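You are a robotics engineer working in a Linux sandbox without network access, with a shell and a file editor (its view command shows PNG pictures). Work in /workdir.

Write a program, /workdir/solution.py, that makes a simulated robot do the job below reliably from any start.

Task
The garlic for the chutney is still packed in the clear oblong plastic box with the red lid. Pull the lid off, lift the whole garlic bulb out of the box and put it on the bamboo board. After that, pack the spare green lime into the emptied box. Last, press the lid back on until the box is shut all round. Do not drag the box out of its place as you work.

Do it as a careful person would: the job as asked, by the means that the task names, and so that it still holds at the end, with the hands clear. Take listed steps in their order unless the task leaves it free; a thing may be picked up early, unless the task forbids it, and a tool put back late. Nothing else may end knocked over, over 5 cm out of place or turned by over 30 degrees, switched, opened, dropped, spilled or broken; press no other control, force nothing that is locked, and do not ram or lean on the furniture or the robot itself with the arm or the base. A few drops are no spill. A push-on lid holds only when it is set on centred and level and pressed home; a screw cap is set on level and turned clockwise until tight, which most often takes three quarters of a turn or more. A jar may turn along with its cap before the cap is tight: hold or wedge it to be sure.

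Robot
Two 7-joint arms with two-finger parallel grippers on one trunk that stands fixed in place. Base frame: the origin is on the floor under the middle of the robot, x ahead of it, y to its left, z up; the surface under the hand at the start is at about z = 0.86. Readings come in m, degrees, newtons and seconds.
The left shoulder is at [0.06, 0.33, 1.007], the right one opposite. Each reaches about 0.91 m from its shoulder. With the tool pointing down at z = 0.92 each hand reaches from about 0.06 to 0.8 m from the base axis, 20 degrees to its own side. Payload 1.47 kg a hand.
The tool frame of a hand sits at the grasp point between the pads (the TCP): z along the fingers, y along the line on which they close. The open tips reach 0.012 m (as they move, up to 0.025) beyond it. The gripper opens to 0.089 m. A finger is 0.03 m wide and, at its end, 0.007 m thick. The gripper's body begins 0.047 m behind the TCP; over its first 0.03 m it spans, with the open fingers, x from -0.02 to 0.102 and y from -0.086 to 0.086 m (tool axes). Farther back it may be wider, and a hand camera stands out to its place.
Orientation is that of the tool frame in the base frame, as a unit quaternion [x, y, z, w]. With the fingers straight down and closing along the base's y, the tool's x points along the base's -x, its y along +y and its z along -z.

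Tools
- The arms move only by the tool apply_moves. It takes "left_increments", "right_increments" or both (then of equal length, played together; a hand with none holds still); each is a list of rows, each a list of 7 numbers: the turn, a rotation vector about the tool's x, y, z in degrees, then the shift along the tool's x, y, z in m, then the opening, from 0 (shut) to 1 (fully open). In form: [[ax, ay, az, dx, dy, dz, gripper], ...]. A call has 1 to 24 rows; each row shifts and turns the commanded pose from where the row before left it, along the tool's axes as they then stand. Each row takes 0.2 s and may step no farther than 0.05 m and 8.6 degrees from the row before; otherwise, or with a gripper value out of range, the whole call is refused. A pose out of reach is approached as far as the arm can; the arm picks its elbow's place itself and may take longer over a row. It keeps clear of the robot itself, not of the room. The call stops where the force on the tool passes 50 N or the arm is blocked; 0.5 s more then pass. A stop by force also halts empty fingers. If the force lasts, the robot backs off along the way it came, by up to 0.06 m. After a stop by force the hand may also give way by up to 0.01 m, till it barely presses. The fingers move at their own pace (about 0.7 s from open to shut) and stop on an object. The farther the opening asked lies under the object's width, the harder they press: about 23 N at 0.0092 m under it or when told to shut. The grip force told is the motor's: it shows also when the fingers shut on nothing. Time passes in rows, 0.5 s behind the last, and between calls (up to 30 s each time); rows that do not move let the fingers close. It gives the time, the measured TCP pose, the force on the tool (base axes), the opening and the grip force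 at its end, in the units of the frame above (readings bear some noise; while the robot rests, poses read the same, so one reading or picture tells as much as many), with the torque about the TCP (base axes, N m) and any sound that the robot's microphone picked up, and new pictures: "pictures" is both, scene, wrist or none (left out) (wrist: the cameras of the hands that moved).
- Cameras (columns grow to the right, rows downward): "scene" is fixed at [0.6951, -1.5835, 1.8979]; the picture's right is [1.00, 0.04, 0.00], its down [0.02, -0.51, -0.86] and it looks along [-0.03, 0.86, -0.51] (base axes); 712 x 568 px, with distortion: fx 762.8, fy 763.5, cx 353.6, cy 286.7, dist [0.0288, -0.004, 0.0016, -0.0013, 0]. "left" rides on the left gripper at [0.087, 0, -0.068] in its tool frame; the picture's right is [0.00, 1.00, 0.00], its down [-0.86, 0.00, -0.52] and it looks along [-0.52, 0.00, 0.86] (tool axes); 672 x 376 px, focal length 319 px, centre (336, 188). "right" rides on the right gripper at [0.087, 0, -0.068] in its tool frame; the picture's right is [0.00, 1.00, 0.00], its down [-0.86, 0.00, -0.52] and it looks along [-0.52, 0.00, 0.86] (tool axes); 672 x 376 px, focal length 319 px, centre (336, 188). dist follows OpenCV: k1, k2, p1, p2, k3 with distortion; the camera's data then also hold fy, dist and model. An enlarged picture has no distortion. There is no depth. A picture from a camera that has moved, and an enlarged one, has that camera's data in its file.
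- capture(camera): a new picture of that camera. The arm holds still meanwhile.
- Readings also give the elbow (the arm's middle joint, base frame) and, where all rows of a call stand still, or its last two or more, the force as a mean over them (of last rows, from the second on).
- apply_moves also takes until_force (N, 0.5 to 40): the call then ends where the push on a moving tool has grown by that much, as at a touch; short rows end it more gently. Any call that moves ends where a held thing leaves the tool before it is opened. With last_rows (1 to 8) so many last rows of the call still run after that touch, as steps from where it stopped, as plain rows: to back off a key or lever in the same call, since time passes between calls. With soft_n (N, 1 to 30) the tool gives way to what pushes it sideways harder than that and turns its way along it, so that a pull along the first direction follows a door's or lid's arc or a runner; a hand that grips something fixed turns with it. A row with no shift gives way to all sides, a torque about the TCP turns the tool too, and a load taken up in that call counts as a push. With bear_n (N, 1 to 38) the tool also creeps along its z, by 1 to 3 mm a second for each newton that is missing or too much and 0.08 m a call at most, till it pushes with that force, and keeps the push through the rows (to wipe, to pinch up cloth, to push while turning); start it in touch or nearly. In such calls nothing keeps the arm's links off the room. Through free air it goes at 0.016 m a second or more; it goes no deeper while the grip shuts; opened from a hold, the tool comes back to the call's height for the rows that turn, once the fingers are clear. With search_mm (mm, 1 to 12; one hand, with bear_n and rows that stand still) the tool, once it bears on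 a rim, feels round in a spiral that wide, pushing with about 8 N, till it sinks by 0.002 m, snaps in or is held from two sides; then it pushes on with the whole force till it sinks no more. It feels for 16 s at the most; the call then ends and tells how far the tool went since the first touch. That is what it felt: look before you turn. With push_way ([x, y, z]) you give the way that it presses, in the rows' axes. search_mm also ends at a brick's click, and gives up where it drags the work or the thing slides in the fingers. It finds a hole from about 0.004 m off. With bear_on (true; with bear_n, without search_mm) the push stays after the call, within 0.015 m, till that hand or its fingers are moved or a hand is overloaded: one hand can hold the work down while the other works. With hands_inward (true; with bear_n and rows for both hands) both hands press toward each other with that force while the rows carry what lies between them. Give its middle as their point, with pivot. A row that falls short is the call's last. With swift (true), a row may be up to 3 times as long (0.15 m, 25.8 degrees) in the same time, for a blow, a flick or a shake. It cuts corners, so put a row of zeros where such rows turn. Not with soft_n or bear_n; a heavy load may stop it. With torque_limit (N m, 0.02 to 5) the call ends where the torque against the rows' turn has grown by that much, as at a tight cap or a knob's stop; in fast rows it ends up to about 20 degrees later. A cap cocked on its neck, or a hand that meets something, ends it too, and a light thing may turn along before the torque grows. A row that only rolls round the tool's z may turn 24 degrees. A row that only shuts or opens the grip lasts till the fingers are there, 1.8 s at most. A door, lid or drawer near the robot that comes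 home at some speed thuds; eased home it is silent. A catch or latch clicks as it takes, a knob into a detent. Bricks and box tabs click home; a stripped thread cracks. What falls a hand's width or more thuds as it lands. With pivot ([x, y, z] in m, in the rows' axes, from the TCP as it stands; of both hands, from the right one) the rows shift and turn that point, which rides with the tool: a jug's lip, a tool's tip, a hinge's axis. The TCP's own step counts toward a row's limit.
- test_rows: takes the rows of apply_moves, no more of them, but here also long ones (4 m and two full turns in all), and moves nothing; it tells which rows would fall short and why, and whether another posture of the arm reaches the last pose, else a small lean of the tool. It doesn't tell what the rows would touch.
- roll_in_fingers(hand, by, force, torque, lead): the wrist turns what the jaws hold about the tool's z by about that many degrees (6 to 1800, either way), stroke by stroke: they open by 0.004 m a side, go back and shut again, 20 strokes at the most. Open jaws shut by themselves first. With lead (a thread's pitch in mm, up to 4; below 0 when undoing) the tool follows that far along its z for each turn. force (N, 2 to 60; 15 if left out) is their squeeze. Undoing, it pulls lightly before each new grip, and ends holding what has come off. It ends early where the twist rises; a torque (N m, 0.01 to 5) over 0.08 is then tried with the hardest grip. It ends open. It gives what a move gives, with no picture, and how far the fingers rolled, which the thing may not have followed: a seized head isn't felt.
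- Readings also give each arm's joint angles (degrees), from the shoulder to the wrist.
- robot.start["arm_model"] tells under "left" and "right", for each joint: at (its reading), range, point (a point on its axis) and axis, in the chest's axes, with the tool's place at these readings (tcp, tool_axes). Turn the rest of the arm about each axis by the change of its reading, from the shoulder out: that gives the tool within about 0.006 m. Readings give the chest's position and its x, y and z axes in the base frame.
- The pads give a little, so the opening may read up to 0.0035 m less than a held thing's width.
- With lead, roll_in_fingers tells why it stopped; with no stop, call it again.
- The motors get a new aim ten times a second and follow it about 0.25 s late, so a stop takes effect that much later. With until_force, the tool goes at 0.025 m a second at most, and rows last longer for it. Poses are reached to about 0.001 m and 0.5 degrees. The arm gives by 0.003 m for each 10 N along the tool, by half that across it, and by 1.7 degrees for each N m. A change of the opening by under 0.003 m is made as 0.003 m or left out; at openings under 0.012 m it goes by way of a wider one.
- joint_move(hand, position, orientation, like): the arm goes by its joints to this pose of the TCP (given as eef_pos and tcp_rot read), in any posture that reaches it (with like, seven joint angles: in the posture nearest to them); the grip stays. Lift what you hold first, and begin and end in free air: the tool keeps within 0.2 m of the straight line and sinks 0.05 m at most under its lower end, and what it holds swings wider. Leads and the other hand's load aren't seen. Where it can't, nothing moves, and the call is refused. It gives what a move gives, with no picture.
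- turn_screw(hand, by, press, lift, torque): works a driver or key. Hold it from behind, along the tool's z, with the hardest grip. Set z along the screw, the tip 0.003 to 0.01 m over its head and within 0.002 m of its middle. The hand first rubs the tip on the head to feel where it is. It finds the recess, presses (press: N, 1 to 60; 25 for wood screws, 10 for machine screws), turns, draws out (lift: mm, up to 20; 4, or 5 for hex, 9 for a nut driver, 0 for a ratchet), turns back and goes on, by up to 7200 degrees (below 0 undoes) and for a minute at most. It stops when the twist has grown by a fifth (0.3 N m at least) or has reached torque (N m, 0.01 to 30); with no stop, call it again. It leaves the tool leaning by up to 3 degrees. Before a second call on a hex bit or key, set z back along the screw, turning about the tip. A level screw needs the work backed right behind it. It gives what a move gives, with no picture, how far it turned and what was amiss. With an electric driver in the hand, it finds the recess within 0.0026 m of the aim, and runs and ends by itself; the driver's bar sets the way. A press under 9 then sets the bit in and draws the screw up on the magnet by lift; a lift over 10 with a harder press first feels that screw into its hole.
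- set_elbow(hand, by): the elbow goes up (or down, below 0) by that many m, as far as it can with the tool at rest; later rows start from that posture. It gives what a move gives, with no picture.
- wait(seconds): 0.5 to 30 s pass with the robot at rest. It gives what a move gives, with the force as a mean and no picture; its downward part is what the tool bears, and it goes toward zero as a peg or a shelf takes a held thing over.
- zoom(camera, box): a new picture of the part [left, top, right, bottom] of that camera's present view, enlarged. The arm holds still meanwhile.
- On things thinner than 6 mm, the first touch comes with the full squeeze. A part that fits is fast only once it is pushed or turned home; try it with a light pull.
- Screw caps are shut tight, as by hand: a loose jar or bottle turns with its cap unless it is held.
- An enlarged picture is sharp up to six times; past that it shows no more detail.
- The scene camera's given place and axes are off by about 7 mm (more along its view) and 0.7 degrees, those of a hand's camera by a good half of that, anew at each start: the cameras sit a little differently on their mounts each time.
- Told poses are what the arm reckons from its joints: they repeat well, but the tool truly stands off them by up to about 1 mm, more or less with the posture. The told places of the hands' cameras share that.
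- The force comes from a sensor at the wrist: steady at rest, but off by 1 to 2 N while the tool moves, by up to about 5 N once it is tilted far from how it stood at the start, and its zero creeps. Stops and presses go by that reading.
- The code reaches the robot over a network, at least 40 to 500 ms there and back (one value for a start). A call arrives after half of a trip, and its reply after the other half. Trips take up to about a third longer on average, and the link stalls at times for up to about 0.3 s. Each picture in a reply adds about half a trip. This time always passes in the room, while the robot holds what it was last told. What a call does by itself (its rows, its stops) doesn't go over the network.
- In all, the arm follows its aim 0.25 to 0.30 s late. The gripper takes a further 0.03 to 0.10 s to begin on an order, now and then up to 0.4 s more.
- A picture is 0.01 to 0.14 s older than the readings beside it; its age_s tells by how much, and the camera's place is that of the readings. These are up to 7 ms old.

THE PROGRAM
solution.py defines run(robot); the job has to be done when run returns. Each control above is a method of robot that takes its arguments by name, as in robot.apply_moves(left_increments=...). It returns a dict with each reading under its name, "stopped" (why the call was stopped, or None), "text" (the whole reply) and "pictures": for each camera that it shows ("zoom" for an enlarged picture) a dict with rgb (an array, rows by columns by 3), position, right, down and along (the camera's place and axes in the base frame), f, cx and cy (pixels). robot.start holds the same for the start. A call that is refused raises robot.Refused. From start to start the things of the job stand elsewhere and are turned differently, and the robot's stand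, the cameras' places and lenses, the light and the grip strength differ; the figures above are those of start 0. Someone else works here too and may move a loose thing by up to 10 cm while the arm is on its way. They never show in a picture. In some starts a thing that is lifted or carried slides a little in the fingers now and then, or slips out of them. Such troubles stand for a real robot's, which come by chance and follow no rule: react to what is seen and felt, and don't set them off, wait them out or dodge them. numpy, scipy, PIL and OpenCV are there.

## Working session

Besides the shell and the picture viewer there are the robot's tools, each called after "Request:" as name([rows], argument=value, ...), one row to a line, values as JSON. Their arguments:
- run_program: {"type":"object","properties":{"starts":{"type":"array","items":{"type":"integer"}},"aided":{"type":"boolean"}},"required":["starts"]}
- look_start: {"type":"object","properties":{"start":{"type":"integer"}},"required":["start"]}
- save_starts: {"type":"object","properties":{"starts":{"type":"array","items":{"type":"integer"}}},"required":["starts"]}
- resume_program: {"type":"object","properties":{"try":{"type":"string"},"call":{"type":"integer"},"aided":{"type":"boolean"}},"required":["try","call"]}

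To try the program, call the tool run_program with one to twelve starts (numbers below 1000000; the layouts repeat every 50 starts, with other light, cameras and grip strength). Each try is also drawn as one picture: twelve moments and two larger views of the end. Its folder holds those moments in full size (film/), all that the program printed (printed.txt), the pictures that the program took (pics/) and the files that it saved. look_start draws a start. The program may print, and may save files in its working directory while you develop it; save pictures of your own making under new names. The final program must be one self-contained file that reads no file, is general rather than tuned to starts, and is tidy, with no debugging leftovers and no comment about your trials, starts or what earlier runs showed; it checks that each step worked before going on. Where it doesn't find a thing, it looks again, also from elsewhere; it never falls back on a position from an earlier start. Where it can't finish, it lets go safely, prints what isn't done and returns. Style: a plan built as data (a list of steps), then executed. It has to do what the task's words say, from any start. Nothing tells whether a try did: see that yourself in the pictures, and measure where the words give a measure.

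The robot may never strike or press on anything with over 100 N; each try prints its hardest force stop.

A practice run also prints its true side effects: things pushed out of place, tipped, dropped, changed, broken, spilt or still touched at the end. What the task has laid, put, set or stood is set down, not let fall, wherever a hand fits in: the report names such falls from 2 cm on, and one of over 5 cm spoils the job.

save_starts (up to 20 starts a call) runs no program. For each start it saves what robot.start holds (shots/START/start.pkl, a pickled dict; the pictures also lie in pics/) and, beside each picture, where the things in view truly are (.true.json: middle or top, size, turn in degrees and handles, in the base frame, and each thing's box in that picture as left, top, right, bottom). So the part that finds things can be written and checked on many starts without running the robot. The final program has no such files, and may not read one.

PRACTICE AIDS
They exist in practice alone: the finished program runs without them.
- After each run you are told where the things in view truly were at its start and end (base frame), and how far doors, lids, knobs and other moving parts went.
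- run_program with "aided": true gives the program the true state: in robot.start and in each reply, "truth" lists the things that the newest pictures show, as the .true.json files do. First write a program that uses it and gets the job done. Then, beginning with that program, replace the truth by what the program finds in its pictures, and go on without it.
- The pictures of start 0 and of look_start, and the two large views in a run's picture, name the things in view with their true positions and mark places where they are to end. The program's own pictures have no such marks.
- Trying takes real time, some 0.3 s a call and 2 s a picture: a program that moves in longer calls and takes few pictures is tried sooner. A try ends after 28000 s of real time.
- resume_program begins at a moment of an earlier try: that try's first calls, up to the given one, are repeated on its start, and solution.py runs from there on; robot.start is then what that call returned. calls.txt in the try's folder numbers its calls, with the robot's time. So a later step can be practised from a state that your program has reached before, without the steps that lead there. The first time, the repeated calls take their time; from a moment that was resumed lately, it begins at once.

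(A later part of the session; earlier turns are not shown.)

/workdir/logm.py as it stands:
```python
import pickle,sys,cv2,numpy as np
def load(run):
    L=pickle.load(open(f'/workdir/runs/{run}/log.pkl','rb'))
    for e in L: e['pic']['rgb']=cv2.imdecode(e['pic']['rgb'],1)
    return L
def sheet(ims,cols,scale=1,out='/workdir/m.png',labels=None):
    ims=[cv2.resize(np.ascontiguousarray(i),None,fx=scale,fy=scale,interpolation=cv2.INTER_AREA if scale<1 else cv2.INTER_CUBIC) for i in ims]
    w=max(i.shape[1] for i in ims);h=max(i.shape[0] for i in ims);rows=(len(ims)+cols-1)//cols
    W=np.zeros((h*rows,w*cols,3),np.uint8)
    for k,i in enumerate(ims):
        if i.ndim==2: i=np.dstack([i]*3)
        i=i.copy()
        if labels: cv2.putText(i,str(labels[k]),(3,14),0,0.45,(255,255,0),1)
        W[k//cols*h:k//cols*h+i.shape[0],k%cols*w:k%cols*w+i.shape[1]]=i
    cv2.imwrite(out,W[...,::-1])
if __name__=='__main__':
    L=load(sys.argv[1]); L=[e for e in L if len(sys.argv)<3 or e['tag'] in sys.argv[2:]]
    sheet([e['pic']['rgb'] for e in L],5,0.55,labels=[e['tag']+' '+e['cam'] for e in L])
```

Request:
run_program(starts=[1,3,21,22], aided=true)

```text
start 1: the program ran to its end; ended at 237 s after 129 calls; force stops 0; side effects: none; picture: runs/016_start1/film.png
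truly, at the start (base frame, m): food box middle [0.58, 0.03, 0.89], turned 0.0 degrees; garlic bulb middle [0.579, 0.029, 0.89], turned -90.0 degrees; bamboo board middle [0.863, -0.115, 0.869], turned -94.0 degrees; lime middle [0.494, 0.385, 0.884]; food box top [0.58, 0.03, 0.864], turned 0.0 degrees; lid middle [0.58, 0.03, 0.919], turned 0.0 degrees
truly, at the end (base frame, m): food box middle [0.583, 0.025, 0.89], turned 0.0 degrees; garlic bulb middle [0.781, 0.058, 0.904], turned 159.0 degrees; bamboo board middle [0.863, -0.115, 0.869], turned -94.0 degrees; lime middle [0.592, 0.021, 0.887]; food box top [0.583, 0.025, 0.864], turned 0.0 degrees; lid middle [0.583, 0.024, 0.921], turned 0.0 degrees; garlic clove middle [0.732, 0.242, 0.87], turned -142.0 degrees; garlic clove middle [0.738, 0.279, 0.87], turned 126.0 degrees; small steel bowl middle [0.73, 0.435, 0.88], turned -90.0 degrees; small steel plate middle [0.76, 0.255, 0.868], turned -90.0 degrees; garlic clove middle [0.764, 0.223, 0.87], turned -90.0 degrees; garlic clove middle [0.775, 0.281, 0.87], turned 94.0 degrees
truly, parts that move: top left counter drawer slides from 0 (shut) to 705 (open) mm: 0 at the start, 0 to 0 on the way, 0 at the end
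4] w=0.012 ey=-0.18  
      lid [0.582  0.024  0.9253] [-0.15  0.09 -0.7 ] [0.14]
RESULT work True ([0.58, 0.03, 0.89], 0.0, 0) ([0.583, 0.025, 0.89], -1.0, 0) ([0.582, 0.026, 0.925], -1.0, 0) inhand change [ 0.0001 -0.0001 -0.0001] [-0.08  0.02 -0.05]
   116 t=214.7 set_lid_on/release r p=[0.5811, 0.0696, 0.9549] hd=-0.8 tl=0.3 F=[-0.2, -0.5, 0.2] w=0.0221 ey=-0.18  
      TRUE lid [0.582, 0.026, 0.925] -> [0.583, 0.026, 0.921] -1.0 0
   117 t=217.6 set_lid_on/release r p=[0.5803, 0.069, 1.0538] hd=-0.8 tl=0.3 F=[0.1, -0.4, 0.0] w=0.0221 ey=-0.17  
   118 t=219.7 locate_lid/sight_lid/look_at/travel r p=[0.5193, 0.0245, 1.07] hd=0.3 tl=28.1 F=[-0.3, -0.5, -0.2] w=0.0888 ey=-0.27  
   120 t=223.1 lid_is_seated/locate_lid/look_at/travel r p=[0.5793, 0.0157, 1.0535] hd=70.3 tl=5.1 F=[0.0, -0.5, -0.1] w=0.0888 ey=-0.20  
      lid [0.5822 0.0234 0.9212] [-0.42 -0.07 -0.71] [0.37, 0.39]
Done: set the lid on the box
RESULT seat [ 0. -0.] 0.0 True ([0.583, 0.026, 0.921], -1.0, 0) [ 0.0022 -0.0037  0.0017] [-0.42 -0.07  0.17] pop
   122 t=226.6 act/again/travel r p=[0.5827, 0.0657, 0.9519] hd=-0.3 tl=0.5 F=[-0.1, -0.3, 0.2] w=0.0355 ey=-0.14  
   123 t=228.3 act/again/grasp r p=[0.5827, 0.0657, 0.953] hd=-0.3 tl=0.4 F=[0.1, -0.1, 2.7] w=0.0 ey=-0.14  
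      TRUE lime [0.596, 0.027, 0.887] -> [0.592, 0.021, 0.887] None None
      TRUE lid [0.583, 0.026, 0.921] -> [0.583, 0.024, 0.921] 0.0 0
Not yet done: set the lid on the box (the right hand shut to 0.000 m)
   124 t=229.2 withdraw/let_go r p=[0.5828, 0.0652, 0.9571] hd=-0.3 tl=0.5 F=[-0.1, -0.2, -0.4] w=0.0 ey=-0.14 STOP stopped in row 1 (right hand): the held thing left the tool; the commanded pose is now the ['heard: snap']
While letting go: the load slipped out of the right hand
   125 t=230.1 withdraw/let_go r p=[0.5824, 0.0651, 0.9632] hd=-0.3 tl=0.5 F=[0.0, -0.3, -0.3] w=0.0 ey=-0.14  
   126 t=231.6 withdraw/let_go/release r p=[0.5824, 0.0652, 0.9632] hd=-0.3 tl=0.5 F=[0.3, -0.4, -0.1] w=0.0079 ey=-0.14  
   127 t=233.4 withdraw/let_go/release r p=[0.5824, 0.0657, 1.0232] hd=-0.3 tl=0.5 F=[-0.2, -0.3, -0.4] w=0.0079 ey=-0.15  
   128 t=234.3 withdraw/let_go/park r p=[0.5821, 0.0659, 1.0393] hd=-0.3 tl=0.5 F=[-0.1, -0.2, -0.3] w=0.0079 ey=-0.16  
   129 t=236.9 withdraw/let_go/park/swing r p=[0.4193, -0.2905, 1.1297] hd=-0.1 tl=10.0 F=[-0.3, -0.2, 0.0] w=0.0079 ey=-0.38  
RESULT seat [ 1.1 -0.7] -0.7 False ([0.583, 0.024, 0.921], 0.0, 0) [ 0.0022 -0.0037  0.0017] [-0.42 -0.07  0.17] snap
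max elbow y 0.3782

start 3: the program ran to its end; ended at 240 s after 134 calls; force stops 0; side effects: none; picture: runs/016_start3/film.png
truly, at the start (base frame, m): food box middle [0.53, -0.02, 0.89], turned 0.0 degrees; garlic bulb middle [0.529, -0.021, 0.89], turned -90.0 degrees; bamboo board middle [0.813, -0.165, 0.869], turned -94.0 degrees; lime middle [0.586, 0.361, 0.884]; food box top [0.53, -0.02, 0.864], turned 0.0 degrees; lid middle [0.53, -0.02, 0.919], turned 0.0 degrees; garlic clove middle [0.682, 0.192, 0.87], turned -142.0 degrees; garlic clove middle [0.688, 0.229, 0.87], turned 126.0 degrees
truly, at the end (base frame, m): food box middle [0.532, -0.023, 0.89], turned -1.0 degrees; garlic bulb middle [0.73, 0.008, 0.904], turned 155.0 degrees; bamboo board middle [0.813, -0.165, 0.869], turned -94.0 degrees; lime middle [0.521, -0.031, 0.888]; food box top [0.532, -0.023, 0.864], turned -1.0 degrees; lid middle [0.532, -0.023, 0.921], turned -1.0 degrees; small steel bowl middle [0.68, 0.385, 0.88], turned -90.0 degrees; garlic clove middle [0.688, 0.229, 0.87], turned 126.0 degrees; garlic clove middle [0.682, 0.192, 0.87], turned -142.0 degrees; small steel plate middle [0.71, 0.205, 0.868], turned -90.0 degrees; garlic clove middle [0.725, 0.231, 0.87], turned 94.0 degrees; garlic clove middle [0.714, 0.173, 0.87], turned -90.0 degrees; garlic clove middle [0.74, 0.199, 0.87], turned 2.0 degrees; small steel bowl middle [0.77, 0.33, 0.88], turned -90.0 degrees; tempering pan middle [0.762, -0.219, 0.917], turned -90.0 degrees
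truly, parts that move: top left counter drawer slides from 0 (shut) to 705 (open) mm: 0 at the start, 0 to 0 on the way, 0 at the end
, -0.026, 0.89] -1.0 0
      TRUE lid [0.532, -0.024, 0.928] -> [0.532, -0.025, 0.924] -1.0 1
   120 t=218.3 set_lid_on/work_lid_on r p=[0.5329, 0.0177, 0.9535] hd=-0.8 tl=0.5 F=[0.5, -0.4, -0.1] w=0.012 ey=-0.23  
      lid [ 0.532  -0.0231  0.9248] [ 0.02  0.15 -1.12] [0.16]
RESULT work True ([0.53, -0.021, 0.89], 0.0, 0) ([0.532, -0.026, 0.89], -1.0, 0) ([0.532, -0.025, 0.924], -1.0, 1) inhand change [ 0.0001  0.0001 -0.0002] [ 0.02  0.05 -0.01]
   122 t=220.2 set_lid_on/release r p=[0.5323, 0.0187, 0.9533] hd=-0.8 tl=0.5 F=[0.3, 0.0, 0.2] w=0.022 ey=-0.23  
      TRUE lid [0.532, -0.025, 0.924] -> [0.532, -0.026, 0.921] -1.0 0
   123 t=222.3 set_lid_on/release r p=[0.5324, 0.0188, 1.0535] hd=-0.8 tl=0.5 F=[0.2, -0.1, 0.3] w=0.022 ey=-0.23  
   124 t=224.0 locate_lid/sight_lid/look_at/travel r p=[0.4829, -0.0222, 1.0747] hd=0.2 tl=23.4 F=[0.5, 0.5, -0.2] w=0.0888 ey=-0.31  
   126 t=227.4 lid_is_seated/locate_lid/look_at/travel r p=[0.5289, -0.0322, 1.0539] hd=70.0 tl=5.1 F=[0.3, -0.1, 0.0] w=0.0888 ey=-0.27  
      lid [ 0.5324 -0.0236  0.9209] [ 0.97  0.15 -1.18] [0.26, 0.25]
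Done: set the lid on the box
RESULT seat [0. 0.] 0.0 True ([0.532, -0.026, 0.921], -1.0, 0) [ 0.0019 -0.0042  0.0014] [ 0.97  0.16 -0.01] pop
   128 t=230.8 act/again/travel r p=[0.5326, 0.0174, 0.9523] hd=-1.0 tl=0.9 F=[0.2, -0.1, 0.2] w=0.0356 ey=-0.22  
   129 t=232.7 act/again/grasp r p=[0.5327, 0.0174, 0.9534] hd=-0.9 tl=0.9 F=[0.3, 0.1, 2.0] w=0.0 ey=-0.22  
      TRUE food box [0.532, -0.026, 0.89] -> [0.532, -0.023, 0.89] -1.0 0
      TRUE lime [0.522, -0.033, 0.888] -> [0.521, -0.031, 0.888] None None
      TRUE lid [0.532, -0.026, 0.921] -> [0.532, -0.023, 0.921] -1.0 0
Not yet done: set the lid on the box (the right hand shut to 0.000 m)
   130 t=233.6 withdraw/let_go r p=[0.5325, 0.0171, 0.9582] hd=-1.0 tl=0.9 F=[0.2, -0.3, 0.0] w=0.0 ey=-0.22  ['heard: snap']
   131 t=235.1 withdraw/let_go/release r p=[0.5325, 0.0172, 0.9582] hd=-1.0 tl=0.9 F=[0.2, -0.2, 0.0] w=0.008 ey=-0.22  
   132 t=236.8 withdraw/let_go/release r p=[0.5325, 0.0161, 1.0184] hd=-1.0 tl=0.9 F=[0.2, -0.1, 0.1] w=0.008 ey=-0.22  
   133 t=237.7 withdraw/let_go/park r p=[0.5324, 0.0164, 1.0396] hd=-1.0 tl=0.8 F=[0.4, 0.1, 0.1] w=0.008 ey=-0.22  
   134 t=240.4 withdraw/let_go/park/swing r p=[0.4202, -0.289, 1.1301] hd=-0.0 tl=9.6 F=[0.2, 0.0, 0.2] w=0.008 ey=-0.38  
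RESULT seat [-1.1 -0.7] 0.7 False ([0.532, -0.023, 0.921], -1.0, 0) [ 0.0019 -0.0042  0.0014] [ 0.97  0.16 -0.01] snap
max elbow y 0.379

start 21: the program ran to its end; ended at 307 s after 140 calls; force stops 0; side effects: none; picture: runs/016_start21/film.png
truly, at the start (base frame, m): food box middle [0.53, -0.02, 0.89], turned 0.0 degrees; garlic bulb middle [0.529, -0.021, 0.89], turned -90.0 degrees; bamboo board middle [0.813, -0.165, 0.869], turned -94.0 degrees; lime middle [0.383, 0.019, 0.884]; food box top [0.53, -0.02, 0.864], turned 0.0 degrees; lid middle [0.53, -0.02, 0.919], turned 0.0 degrees
truly, at the end (base frame, m): food box middle [0.533, -0.021, 0.89], turned -2.0 degrees; garlic bulb middle [0.73, 0.007, 0.904], turned 152.0 degrees; bamboo board middle [0.813, -0.165, 0.869], turned -94.0 degrees; lime middle [0.535, -0.022, 0.888]; food box top [0.533, -0.021, 0.864], turned -2.0 degrees; lid middle [0.533, -0.021, 0.921], turned -2.0 degrees; small steel bowl middle [0.68, 0.385, 0.88], turned -90.0 degrees; garlic clove middle [0.688, 0.229, 0.87], turned 126.0 degrees; garlic clove middle [0.682, 0.192, 0.87], turned -142.0 degrees; small steel plate middle [0.71, 0.205, 0.868], turned -90.0 degrees; garlic clove middle [0.725, 0.23, 0.87], turned 94.0 degrees; garlic clove middle [0.714, 0.173, 0.87], turned -90.0 degrees; garlic clove middle [0.74, 0.199, 0.87], turned 2.0 degrees; small steel bowl middle [0.77, 0.33, 0.88], turned -90.0 degrees; window handle middle [0.394, 0.529, 1.507], turned to 0.0 degrees (shut 0.0, open 90.0); tempering pan middle [0.762, -0.219, 0.917], turned -90.0 degrees
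truly, parts that move: top left counter drawer slides from 0 (shut) to 705 (open) mm: 0 at the start, 0 to 0 on the way, 0 at the end; second left counter drawer slides from 0 (shut) to 705 (open) mm: 0 at the start, 0 to 0 on the way, 0 at the end; window handle turns from 0 (shut) to 90 (open) degrees: 0 at the start, 0 to 0 on the way, 0 at the end
012 ey=-0.23  
      TRUE lid [0.533, -0.024, 0.929] -> [0.533, -0.025, 0.925] -1.0 1
   126 t=279.9 set_lid_on/work_lid_on r p=[0.533, 0.018, 0.9549] hd=-0.7 tl=0.2 F=[-0.2, 0.4, -0.5] w=0.012 ey=-0.23  
      lid [ 0.5326 -0.0235  0.9255] [-0.28 -0.02 -0.89] [0.18]
RESULT work True ([0.532, -0.021, 0.89], 0.0, 0) ([0.533, -0.025, 0.89], -1.0, 0) ([0.533, -0.025, 0.925], -1.0, 1) inhand change [-0.0002 -0.0001 -0.0001] [-0.1  -0.01 -0.06]
   128 t=282.6 set_lid_on/release r p=[0.533, 0.018, 0.9549] hd=-0.7 tl=0.2 F=[-0.2, 0.6, -0.3] w=0.022 ey=-0.23  
      TRUE lid [0.533, -0.025, 0.925] -> [0.533, -0.025, 0.921] -1.0 0
   129 t=285.0 set_lid_on/release r p=[0.5327, 0.0185, 1.0548] hd=-0.7 tl=0.2 F=[-0.1, 0.8, -0.3] w=0.022 ey=-0.23  
   130 t=287.0 locate_lid/sight_lid/look_at/travel r p=[0.4828, -0.0229, 1.0747] hd=0.1 tl=23.2 F=[-0.3, 0.3, -0.1] w=0.0887 ey=-0.31  
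   132 t=291.2 lid_is_seated/locate_lid/look_at/travel r p=[0.5296, -0.0319, 1.0536] hd=70.0 tl=4.8 F=[-0.3, 0.5, 0.0] w=0.0887 ey=-0.27  
      lid [ 0.5328 -0.0236  0.9208] [ 0.27  0.33 -1.03] [0.14, 0.14]
Done: set the lid on the box
RESULT seat [-0. -0.] -0.0 True ([0.533, -0.025, 0.921], -1.0, 0) [ 0.0024 -0.0035  0.0013] [ 0.27  0.33 -0.37] pop
   134 t=295.4 act/again/travel r p=[0.5335, 0.018, 0.9523] hd=-1.0 tl=0.4 F=[-0.1, 0.2, 0.3] w=0.0355 ey=-0.22  
   135 t=297.6 act/again/grasp r p=[0.5337, 0.0179, 0.9534] hd=-1.0 tl=0.2 F=[0.0, 0.7, 2.8] w=0.0 ey=-0.22  
      TRUE food box [0.533, -0.025, 0.89] -> [0.533, -0.021, 0.89] -2.0 0
      TRUE lime [0.533, -0.026, 0.888] -> [0.535, -0.022, 0.888] None None
      TRUE lid [0.533, -0.025, 0.921] -> [0.533, -0.021, 0.921] -2.0 0
Not yet done: set the lid on the box (the right hand shut to 0.000 m)
   136 t=298.8 withdraw/let_go r p=[0.5334, 0.0177, 0.9572] hd=-1.0 tl=0.4 F=[-0.4, 0.4, -0.1] w=0.0 ey=-0.22  ['heard: snap']
   137 t=300.6 withdraw/let_go/release r p=[0.5334, 0.0178, 0.9574] hd=-1.0 tl=0.4 F=[-0.6, 0.4, 0.0] w=0.008 ey=-0.22  
   138 t=302.7 withdraw/let_go/release r p=[0.5337, 0.0178, 1.018] hd=-1.0 tl=0.4 F=[-0.1, 0.5, -0.2] w=0.008 ey=-0.22  
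   139 t=303.9 withdraw/let_go/park r p=[0.5334, 0.0177, 1.0392] hd=-1.1 tl=0.4 F=[-0.3, 0.7, -0.4] w=0.008 ey=-0.22  
   140 t=306.3 withdraw/let_go/park/swing r p=[0.4193, -0.2904, 1.13] hd=0.1 tl=10.0 F=[-0.2, 0.5, 0.2] w=0.008 ey=-0.38  
RESULT seat [ 0.7 -1.1] -0.7 False ([0.533, -0.021, 0.921], -2.0, 0) [ 0.0024 -0.0035  0.0013] [ 0.27  0.33 -0.37] snap
max elbow y 0.3779

start 22: the program ran to its end; ended at 326 s after 178 calls; force stops 0; side effects: none; picture: runs/016_start22/film.png
truly, at the start (base frame, m): food box middle [0.48, 0.03, 0.89], turned 0.0 degrees; garlic bulb middle [0.479, 0.029, 0.89], turned -90.0 degrees; bamboo board middle [0.763, -0.115, 0.869], turned -94.0 degrees; lime middle [0.493, 0.507, 0.884]; food box top [0.48, 0.03, 0.864], turned 0.0 degrees; lid middle [0.48, 0.03, 0.919], turned 0.0 degrees
truly, at the end (base frame, m): food box middle [0.488, 0.017, 0.89], turned 0.0 degrees; garlic bulb middle [0.672, 0.06, 0.904], turned 151.0 degrees; bamboo board middle [0.763, -0.115, 0.869], turned -94.0 degrees; lime middle [0.495, 0.018, 0.887]; food box top [0.488, 0.017, 0.864], turned 0.0 degrees; garlic clove middle [0.632, 0.242, 0.87], turned -142.0 degrees; garlic clove middle [0.638, 0.279, 0.87], turned 126.0 degrees; lid middle [0.488, 0.016, 0.921], turned 0.0 degrees; small steel plate middle [0.66, 0.255, 0.868], turned -90.0 degrees; small steel bowl middle [0.63, 0.435, 0.88], turned -90.0 degrees; garlic clove middle [0.664, 0.223, 0.87], turned -90.0 degrees; garlic clove middle [0.675, 0.281, 0.87], turned 94.0 degrees; garlic clove middle [0.69, 0.249, 0.87], turned 2.0 degrees; small steel bowl middle [0.72, 0.38, 0.88], turned -90.0 degrees; tempering pan middle [0.712, -0.169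, 0.917], turned -90.0 degrees; steel spoon middle [0.777, -0.2, 0.93], turned -84.0 degrees
truly, parts that move: top left counter drawer slides from 0 (shut) to 705 (open) mm: 0 at the start, 0 to 0 on the way, 0 at the end
.4884, 0.0589, 0.9564] hd=-0.3 tl=3.3 F=[-0.1, 0.2, 0.1] w=0.012 ey=-0.20  
      TRUE lid [0.488, 0.016, 0.929] -> [0.487, 0.015, 0.926] 0.0 1
   164 t=302.7 act/work_lid_on r p=[0.4884, 0.0602, 0.9561] hd=-0.3 tl=3.3 F=[0.2, -0.4, -0.2] w=0.012 ey=-0.20  
      lid [0.4886 0.0175 0.926 ] [-0.79 -0.02 -0.22] [0.13]
RESULT work True ([0.485, 0.02, 0.89], 0.0, 0) ([0.487, 0.015, 0.89], 0.0, 0) ([0.487, 0.015, 0.926], 0.0, 1) inhand change [ 0.     -0.0001 -0.0005] [-0.34 -0.02  0.16]
   166 t=304.8 act/release r p=[0.4883, 0.0604, 0.9556] hd=-0.3 tl=3.3 F=[0.2, 0.1, 0.1] w=0.0216 ey=-0.20  
      TRUE lid [0.487, 0.015, 0.925] -> [0.487, 0.015, 0.921] 0.0 0
   167 t=307.0 act/release r p=[0.489, 0.0658, 1.0553] hd=-0.3 tl=3.3 F=[0.1, -0.1, -0.1] w=0.0216 ey=-0.20  
   168 t=308.8 locate_lid/sight_lid/look_at/travel r p=[0.4516, 0.0189, 1.0792] hd=0.3 tl=18.8 F=[0.4, 0.2, -0.1] w=0.0888 ey=-0.30  
   170 t=312.1 lid_is_seated/locate_lid/look_at/travel r p=[0.4862, 0.0075, 1.0545] hd=70.0 tl=4.6 F=[0.1, 0.1, -0.1] w=0.0888 ey=-0.26  
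      lid [0.4884 0.0168 0.9209] [ 0.19  0.28 -0.05] [0.13, 0.17]
Done: set the lid on the box
RESULT seat [1.3 0.2] -0.7 True ([0.487, 0.015, 0.921], 0.0, 0) [ 0.0036 -0.0049  0.0014] [ 0.19  0.28 -0.24] pop
   172 t=316.0 act/again/travel r p=[0.4894, 0.0569, 0.9525] hd=-0.1 tl=0.6 F=[0.0, 0.2, 0.0] w=0.0352 ey=-0.20  
   173 t=317.8 act/again/grasp r p=[0.4891, 0.057, 0.9535] hd=-0.0 tl=0.5 F=[0.1, 0.4, 2.3] w=0.0 ey=-0.20  
      TRUE food box [0.487, 0.015, 0.89] -> [0.488, 0.017, 0.89] 0.0 0
      TRUE lime [0.491, 0.013, 0.887] -> [0.495, 0.018, 0.887] None None
      TRUE lid [0.487, 0.015, 0.921] -> [0.488, 0.017, 0.921] 0.0 0
Not yet done: set the lid on the box (the right hand shut to 0.000 m)
   174 t=318.8 withdraw/let_go r p=[0.489, 0.0564, 0.9584] hd=-0.1 tl=0.6 F=[0.0, 0.3, -0.2] w=0.0 ey=-0.20  ['heard: snap']
   175 t=320.4 withdraw/let_go/release r p=[0.489, 0.0565, 0.9585] hd=-0.0 tl=0.6 F=[0.2, 0.2, -0.2] w=0.008 ey=-0.20  
   176 t=322.2 withdraw/let_go/release r p=[0.4896, 0.057, 1.0185] hd=-0.0 tl=0.6 F=[0.0, 0.3, 0.0] w=0.008 ey=-0.21  
   177 t=323.2 withdraw/let_go/park r p=[0.4894, 0.057, 1.0401] hd=-0.0 tl=0.6 F=[0.0, 0.3, -0.3] w=0.008 ey=-0.21  
   178 t=325.4 withdraw/let_go/park/swing r p=[0.4197, -0.29, 1.1298] hd=-0.0 tl=9.9 F=[0.2, 0.2, -0.2] w=0.008 ey=-0.38  
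RESULT seat [-1.2 -0.4] 0.7 False ([0.488, 0.016, 0.921], 0.0, 0) [ 0.0036 -0.0049  0.0014] [ 0.19  0.28 -0.24] snap
max elbow y 0.396
```

```bash
cd /workdir && for s in 1 21; do awk '/Done: pack the lime/{f=1} f' runs/016_start$s/printed.txt | sed -e 's/stopped in row \([0-9]*\) (right hand): the force on the tool changed by as much as was asked; the/F\1/' -e 's/ey=[-0-9.]*//' -e 's/set_lid_on\///' | cut -c1-170 | head -48; done; grep -E "^(Done|Not yet|RESULT|Looking|While)" runs/016_start22/printed.txt | cut -c1-200
```

```text
Done: pack the lime into the box
    88 t=173.4 sight_lid/alone/park/swing l p=[0.4197, 0.29, 1.1303] hd=-0.2 tl=10.1 F=[-0.5, 0.1, 0.2] w=0.0888   
    89 t=175.7 locate_lid/sight_lid/look_at/travel r p=[0.4991, -0.1274, 1.0322] hd=-0.1 tl=25.3 F=[-0.5, -0.6, 0.1] w=0.0888   
    91 t=179.1 locate_lid/look_at/travel r p=[0.5528, -0.1352, 1.0123] hd=70.3 tl=5.1 F=[-0.1, -0.4, 0.0] w=0.0888   
      lid [ 0.5558 -0.1279  0.8787] [ 0.11  0.17 -0.1 ] [0.11, 0.1]
    93 t=182.8 take_lid/travel r p=[0.5552, -0.0857, 0.9372] hd=0.1 tl=0.2 F=[0.0, -0.2, 0.0] w=0.0355   
      lid [ 0.5555 -0.1274  0.8789] [0.05 0.09 0.05] [0.2]
    95 t=184.3 take_lid r p=[0.5553, -0.0854, 0.9156] hd=0.1 tl=0.2 F=[-0.1, -0.6, 0.3] w=0.0355   
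    96 t=186.2 take_lid/feel r p=[0.555, -0.0852, 0.9074] hd=0.1 tl=0.2 F=[0.1, -0.2, 0.1] w=0.0355  STOP F6  
    97 t=187.1 take_lid r p=[0.555, -0.0852, 0.9086] hd=0.1 tl=0.2 F=[-0.3, -0.1, 0.0] w=0.0355   
    98 t=188.8 take_lid/grasp r p=[0.555, -0.0852, 0.9088] hd=0.1 tl=0.2 F=[-0.1, -0.1, 0.2] w=0.012   
      TRUE lid [0.556, -0.125, 0.878] -> [0.556, -0.128, 0.878] 0.0 0
    99 t=191.9 take_lid r p=[0.5553, -0.0852, 0.9322] hd=0.1 tl=0.3 F=[-0.1, 0.0, -0.5] w=0.012   
      TRUE lid [0.556, -0.128, 0.878] -> [0.557, -0.128, 0.902] 0.0 0
      lid [ 0.5564 -0.1299  0.9027] [-0.27  0.2   0.16] [0.17]
   101 t=194.2 aim_at_box/travel r p=[0.5799, -0.0548, 0.985] hd=-0.3 tl=0.3 F=[-0.1, -0.3, -0.3] w=0.012   
      TRUE lid [0.557, -0.128, 0.902] -> [0.581, -0.097, 0.955] 0.0 0
      box [0.58   0.0271 0.86  ] [ 0.    0.   -0.89] (1.01, 0.72)
   103 t=197.0 travel r p=[0.5788, 0.0715, 0.982] hd=-0.9 tl=0.3 F=[0.3, -0.4, -0.3] w=0.012   
      TRUE lid [0.581, -0.098, 0.955] -> [0.58, 0.029, 0.952] -1.0 0
      lid [0.5793 0.0269 0.9522] [ 0.39 -0.16 -0.76] [0.13]
   105 t=198.4 work_lid_on r p=[0.5735, 0.0723, 0.9792] hd=-0.9 tl=3.2 F=[0.0, -0.3, -0.3] w=0.012   
      TRUE lid [0.58, 0.029, 0.952] -> [0.576, 0.029, 0.949] -1.0 3
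   106 t=200.7 work_lid_on/feel r p=[0.5738, 0.0723, 0.9679] hd=-0.9 tl=3.2 F=[-0.2, -0.2, -0.2] w=0.012   
      TRUE lid [0.576, 0.029, 0.949] -> [0.576, 0.029, 0.938] -1.0 3
   107 t=202.6 work_lid_on r p=[0.5798, 0.0713, 0.9681] hd=-0.9 tl=3.2 F=[-0.8, -0.2, -0.1] w=0.012   
      TRUE food box [0.58, 0.03, 0.89] -> [0.583, 0.03, 0.89] -1.0 0
      TRUE lime [0.594, 0.031, 0.887] -> [0.596, 0.031, 0.887] None None
      TRUE lid [0.576, 0.029, 0.938] -> [0.582, 0.028, 0.938] -1.0 3
   108 t=204.3 work_lid_on r p=[0.5823, 0.072, 0.964] hd=-0.8 tl=0.3 F=[-0.1, -0.3, -0.4] w=0.012   
      TRUE lid [0.582, 0.028, 0.938] -> [0.583, 0.029, 0.934] -1.0 0
   109 t=205.3 work_lid_on r p=[0.5814, 0.0717, 0.964] hd=-0.8 tl=0.3 F=[-0.2, -0.6, -0.2] w=0.012   
   110 t=206.4 work_lid_on r p=[0.5812, 0.0783, 0.9622] hd=-0.8 tl=5.5 F=[-0.4, -0.2, -0.4] w=0.012   
      TRUE lid [0.582, 0.029, 0.934] -> [0.582, 0.033, 0.936] -1.0 6
   111 t=208.3 work_lid_on/feel r p=[0.5818, 0.0787, 0.9548] hd=-0.8 tl=5.5 F=[0.2, -0.6, -0.5] w=0.012   
      TRUE lid [0.582, 0.033, 0.936] -> [0.583, 0.033, 0.929] -1.0 6
   112 t=210.2 work_lid_on r p=[0.581, 0.0718, 0.9548] hd=-0.8 tl=5.5 F=[0.0, -0.3, -0.5] w=0.012   
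      TRUE food box [0.583, 0.03, 0.89] -> [0.582, 0.026, 0.89] -1.0 0
      TRUE lime [0.596, 0.031, 0.887] -> [0.595, 0.027, 0.887] None None
      TRUE lid [0.583, 0.033, 0.929] -> [0.582, 0.026, 0.929] -1.0 5
   113 t=211.9 work_lid_on r p=[0.5814, 0.0689, 0.955] hd=-0.8 tl=0.2 F=[-0.4, -0.5, -0.4] w=0.012   
      TRUE food box [0.582, 0.026, 0.89] -> [0.583, 0.025, 0.89] -1.0 0
      TRUE lid [0.582, 0.026, 0.929] -> [0.582, 0.026, 0.925] -1.0 0
   114 t=212.8 work_lid_on r p=[0.5815, 0.0689, 0.9548] hd=-0.8 tl=0.3 F=[-0.1, -0.4, -0.4] w=0.012   
      lid [0.582  0.024  0.9253] [-0.15  0.09 -0.7 ] [0.14]
RESULT work True ([0.58, 0.03, 0.89], 0.0, 0) ([0.583, 0.025, 0.89], -1.0, 0) ([0.582, 0.026, 0.925], -1.0, 0) inhand change [ 0.0001 -0.0001 -0.0001] [-0.08  0.02 -0.05]
   116 t=214.7 release r p=[0.5811, 0.0696, 0.9549] hd=-0.8 tl=0.3 F=[-0.2, -0.5, 0.2] w=0.0221   
      TRUE lid [0.582, 0.026, 0.925] -> [0.583, 0.026, 0.921] -1.0 0
Done: pack the lime into the box
   100 t=231.9 sight_lid/alone/park/swing l p=[0.4198, 0.2903, 1.1299] hd=0.1 tl=10.1 F=[0.1, -0.3, -0.3] w=0.0887   
   101 t=234.1 locate_lid/sight_lid/look_at/travel r p=[0.4629, -0.1733, 1.0351] hd=0.3 tl=20.4 F=[-0.2, 0.1, 0.1] w=0.0887   
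   103 t=238.0 locate_lid/look_at/travel r p=[0.5012, -0.1814, 1.0121] hd=70.1 tl=4.8 F=[-0.5, 0.5, 0.3] w=0.0887   
      lid [ 0.5046 -0.1733  0.8789] [0.43 0.28 0.01] [0.13, 0.09]
   105 t=242.5 take_lid/travel r p=[0.5044, -0.1316, 0.9372] hd=0.2 tl=0.4 F=[-0.2, 0.6, -0.2] w=0.0355   
      lid [ 0.5045 -0.1733  0.8789] [ 0.39  0.2  -0.01] [0.19]
   107 t=244.7 take_lid r p=[0.5043, -0.1316, 0.9154] hd=0.2 tl=0.4 F=[-0.4, 0.6, 0.3] w=0.0355   
   108 t=247.0 take_lid/feel r p=[0.5045, -0.1318, 0.9075] hd=0.2 tl=0.4 F=[-0.1, 0.2, 0.7] w=0.0355  STOP F6  
   109 t=248.2 take_lid r p=[0.5042, -0.1318, 0.9086] hd=0.2 tl=0.4 F=[-0.2, 0.2, 0.0] w=0.0355   
   110 t=250.2 take_lid/grasp r p=[0.5043, -0.1318, 0.9087] hd=0.3 tl=0.5 F=[-0.3, 0.1, 0.0] w=0.012   
   111 t=253.6 take_lid r p=[0.5048, -0.1321, 0.9327] hd=0.3 tl=0.5 F=[-0.3, 0.6, -0.5] w=0.012   
      TRUE lid [0.505, -0.174, 0.878] -> [0.506, -0.175, 0.902] 0.0 0
      lid [ 0.5052 -0.1733  0.9029] [0.56 0.12 0.22] [0.17]
   113 t=256.7 aim_at_box/travel r p=[0.5322, -0.1086, 0.9849] hd=0.3 tl=0.3 F=[-0.4, 0.1, -0.6] w=0.012   
      TRUE lid [0.506, -0.175, 0.902] -> [0.533, -0.151, 0.955] 0.0 0
      box [ 0.5305 -0.0201  0.86  ] [ 0.    0.   -0.66] (0.81, 0.66)
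   115 t=260.4 travel r p=[0.5304, 0.0214, 0.9817] hd=-0.8 tl=0.3 F=[0.0, 0.2, -0.2] w=0.012   
      TRUE lid [0.533, -0.151, 0.955] -> [0.531, -0.021, 0.952] -1.0 1
      lid [ 0.5301 -0.0201  0.9525] [-0.41 -0.12 -0.94] [0.15]
   117 t=262.7 work_lid_on r p=[0.5247, 0.021, 0.9793] hd=-0.7 tl=3.2 F=[0.1, 0.4, -0.1] w=0.012   
      TRUE lid [0.531, -0.022, 0.952] -> [0.527, -0.021, 0.949] -1.0 3
   118 t=265.3 work_lid_on/feel r p=[0.5251, 0.0214, 0.9678] hd=-0.7 tl=3.1 F=[-0.5, 0.3, -0.6] w=0.012   
      TRUE lid [0.527, -0.021, 0.949] -> [0.527, -0.021, 0.938] -1.0 3
   119 t=267.5 work_lid_on r p=[0.5308, 0.021, 0.9682] hd=-0.8 tl=3.1 F=[-0.5, 0.5, 0.0] w=0.012   
      TRUE lime [0.531, -0.022, 0.888] -> [0.533, -0.022, 0.888] None None
      TRUE lid [0.527, -0.021, 0.938] -> [0.533, -0.022, 0.938] -1.0 3
   120 t=269.5 work_lid_on r p=[0.5339, 0.0206, 0.9632] hd=-0.7 tl=0.1 F=[-0.1, 0.3, -0.4] w=0.012   
      TRUE lid [0.533, -0.022, 0.938] -> [0.534, -0.022, 0.933] -1.0 0
   121 t=270.7 work_lid_on r p=[0.5327, 0.0212, 0.9633] hd=-0.7 tl=0.1 F=[-0.1, 0.4, -0.4] w=0.012   
   122 t=272.1 work_lid_on r p=[0.5323, 0.0272, 0.9625] hd=-0.7 tl=5.6 F=[-0.2, 0.4, -0.5] w=0.012   
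      TRUE lid [0.533, -0.022, 0.933] -> [0.533, -0.018, 0.937] -1.0 6
   123 t=274.4 work_lid_on/feel r p=[0.5325, 0.0275, 0.9547] hd=-0.7 tl=5.6 F=[-0.4, 0.7, -0.5] w=0.012   
      TRUE lid [0.533, -0.018, 0.937] -> [0.533, -0.018, 0.929] -1.0 6
   124 t=276.6 work_lid_on r p=[0.5326, 0.0216, 0.955] hd=-0.7 tl=5.6 F=[0.3, 1.0, -0.4] w=0.012   
      TRUE food box [0.533, -0.021, 0.89] -> [0.533, -0.025, 0.89] -1.0 0
      TRUE lime [0.533, -0.022, 0.888] -> [0.533, -0.025, 0.888] None None
      TRUE lid [0.533, -0.018, 0.929] -> [0.533, -0.024, 0.929] -1.0 6
   125 t=278.7 work_lid_on r p=[0.5329, 0.018, 0.9549] hd=-0.7 tl=0.2 F=[-0.2, 0.5, -0.6] w=0.012   
      TRUE lid [0.533, -0.024, 0.929] -> [0.533, -0.025, 0.925] -1.0 1
   126 t=279.9 work_lid_on r p=[0.533, 0.018, 0.9549] hd=-0.7 tl=0.2 F=[-0.2, 0.4, -0.5] w=0.012   
      lid [ 0.5326 -0.0235  0.9255] [-0.28 -0.02 -0.89] [0.18]
RESULT work True ([0.532, -0.021, 0.89], 0.0, 0) ([0.533, -0.025, 0.89], -1.0, 0) ([0.533, -0.025, 0.925], -1.0, 1) inhand change [-0.0002 -0.0001 -0.0001] [-0.1  -0.01 -
   128 t=282.6 release r p=[0.533, 0.018, 0.9549] hd=-0.7 tl=0.2 F=[-0.2, 0.6, -0.3] w=0.022   
      TRUE lid [0.533, -0.025, 0.925] -> [0.533, -0.025, 0.921] -1.0 0
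   129 t=285.0 release r p=[0.5327, 0.0185, 1.0548] hd=-0.7 tl=0.2 F=[-0.1, 0.8, -0.3] w=0.022   
   130 t=287.0 locate_lid/sight_lid/look_at/travel r p=[0.4828, -0.0229, 1.0747] hd=0.1 tl=23.2 F=[-0.3, 0.3, -0.1] w=0.0887   
   132 t=291.2 lid_is_seated/locate_lid/look_at/travel r p=[0.5296, -0.0319, 1.0536] hd=70.0 tl=4.8 F=[-0.3, 0.5, 0.0] w=0.0887   
Done: find the box
Done: pull the lid off
Done: put the garlic on the board
Done: pack the lime into the box
RESULT work True ([0.481, 0.03, 0.89], 0.0, 0) ([0.481, 0.026, 0.89], 0.0, 0) ([0.481, 0.026, 0.923], 0.0, 2) inhand change [ 0.0002 -0.0002 -0.0007] [-0.91 -0.51  0.53]
Done: set the lid on the box
RESULT seat [0. 0.] -0.0 True ([0.481, 0.026, 0.921], 0.0, 0) [ 0.0014 -0.0037  0.0015] [0.38 0.27 0.94] pop
RESULT work True ([0.482, 0.027, 0.89], 0.0, 0) ([0.484, 0.022, 0.89], 0.0, 0) ([0.485, 0.022, 0.924], 0.0, 1) inhand change [ 0.0006  0.0002 -0.    ] [-0.49  0.32 -0.36]
Done: set the lid on the box
RESULT seat [ 1.1 -0.8] 0.7 True ([0.484, 0.021, 0.921], 0.0, 0) [ 0.0041 -0.0053  0.0015] [0.27 0.4  0.4 ] pop
RESULT work True ([0.485, 0.02, 0.89], 0.0, 0) ([0.487, 0.015, 0.89], 0.0, 0) ([0.487, 0.015, 0.926], 0.0, 1) inhand change [ 0.     -0.0001 -0.0005] [-0.34 -0.02  0.16]
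Done: set the lid on the box
RESULT seat [1.3 0.2] -0.7 True ([0.487, 0.015, 0.921], 0.0, 0) [ 0.0036 -0.0049  0.0014] [ 0.19  0.28 -0.24] pop
Not yet done: set the lid on the box (the right hand shut to 0.000 m)
RESULT seat [-1.2 -0.4] 0.7 False ([0.488, 0.016, 0.921], 0.0, 0) [ 0.0036 -0.0049  0.0014] [ 0.19  0.28 -0.24] snap
```

```bash
cd /workdir && python - <<'E'
from logm import *
S=[]
for s in (1,3,21,22):
    L=load(f'016_start{s}')
    S+=[e for e in L if 'aim_at_box' in e['tag']]
sheet([e['pic']['rgb'] for e in S],3,0.95,labels=[e['tag']+' '+str(e['n']) for e in S])
E
```

```text
(no output)
```

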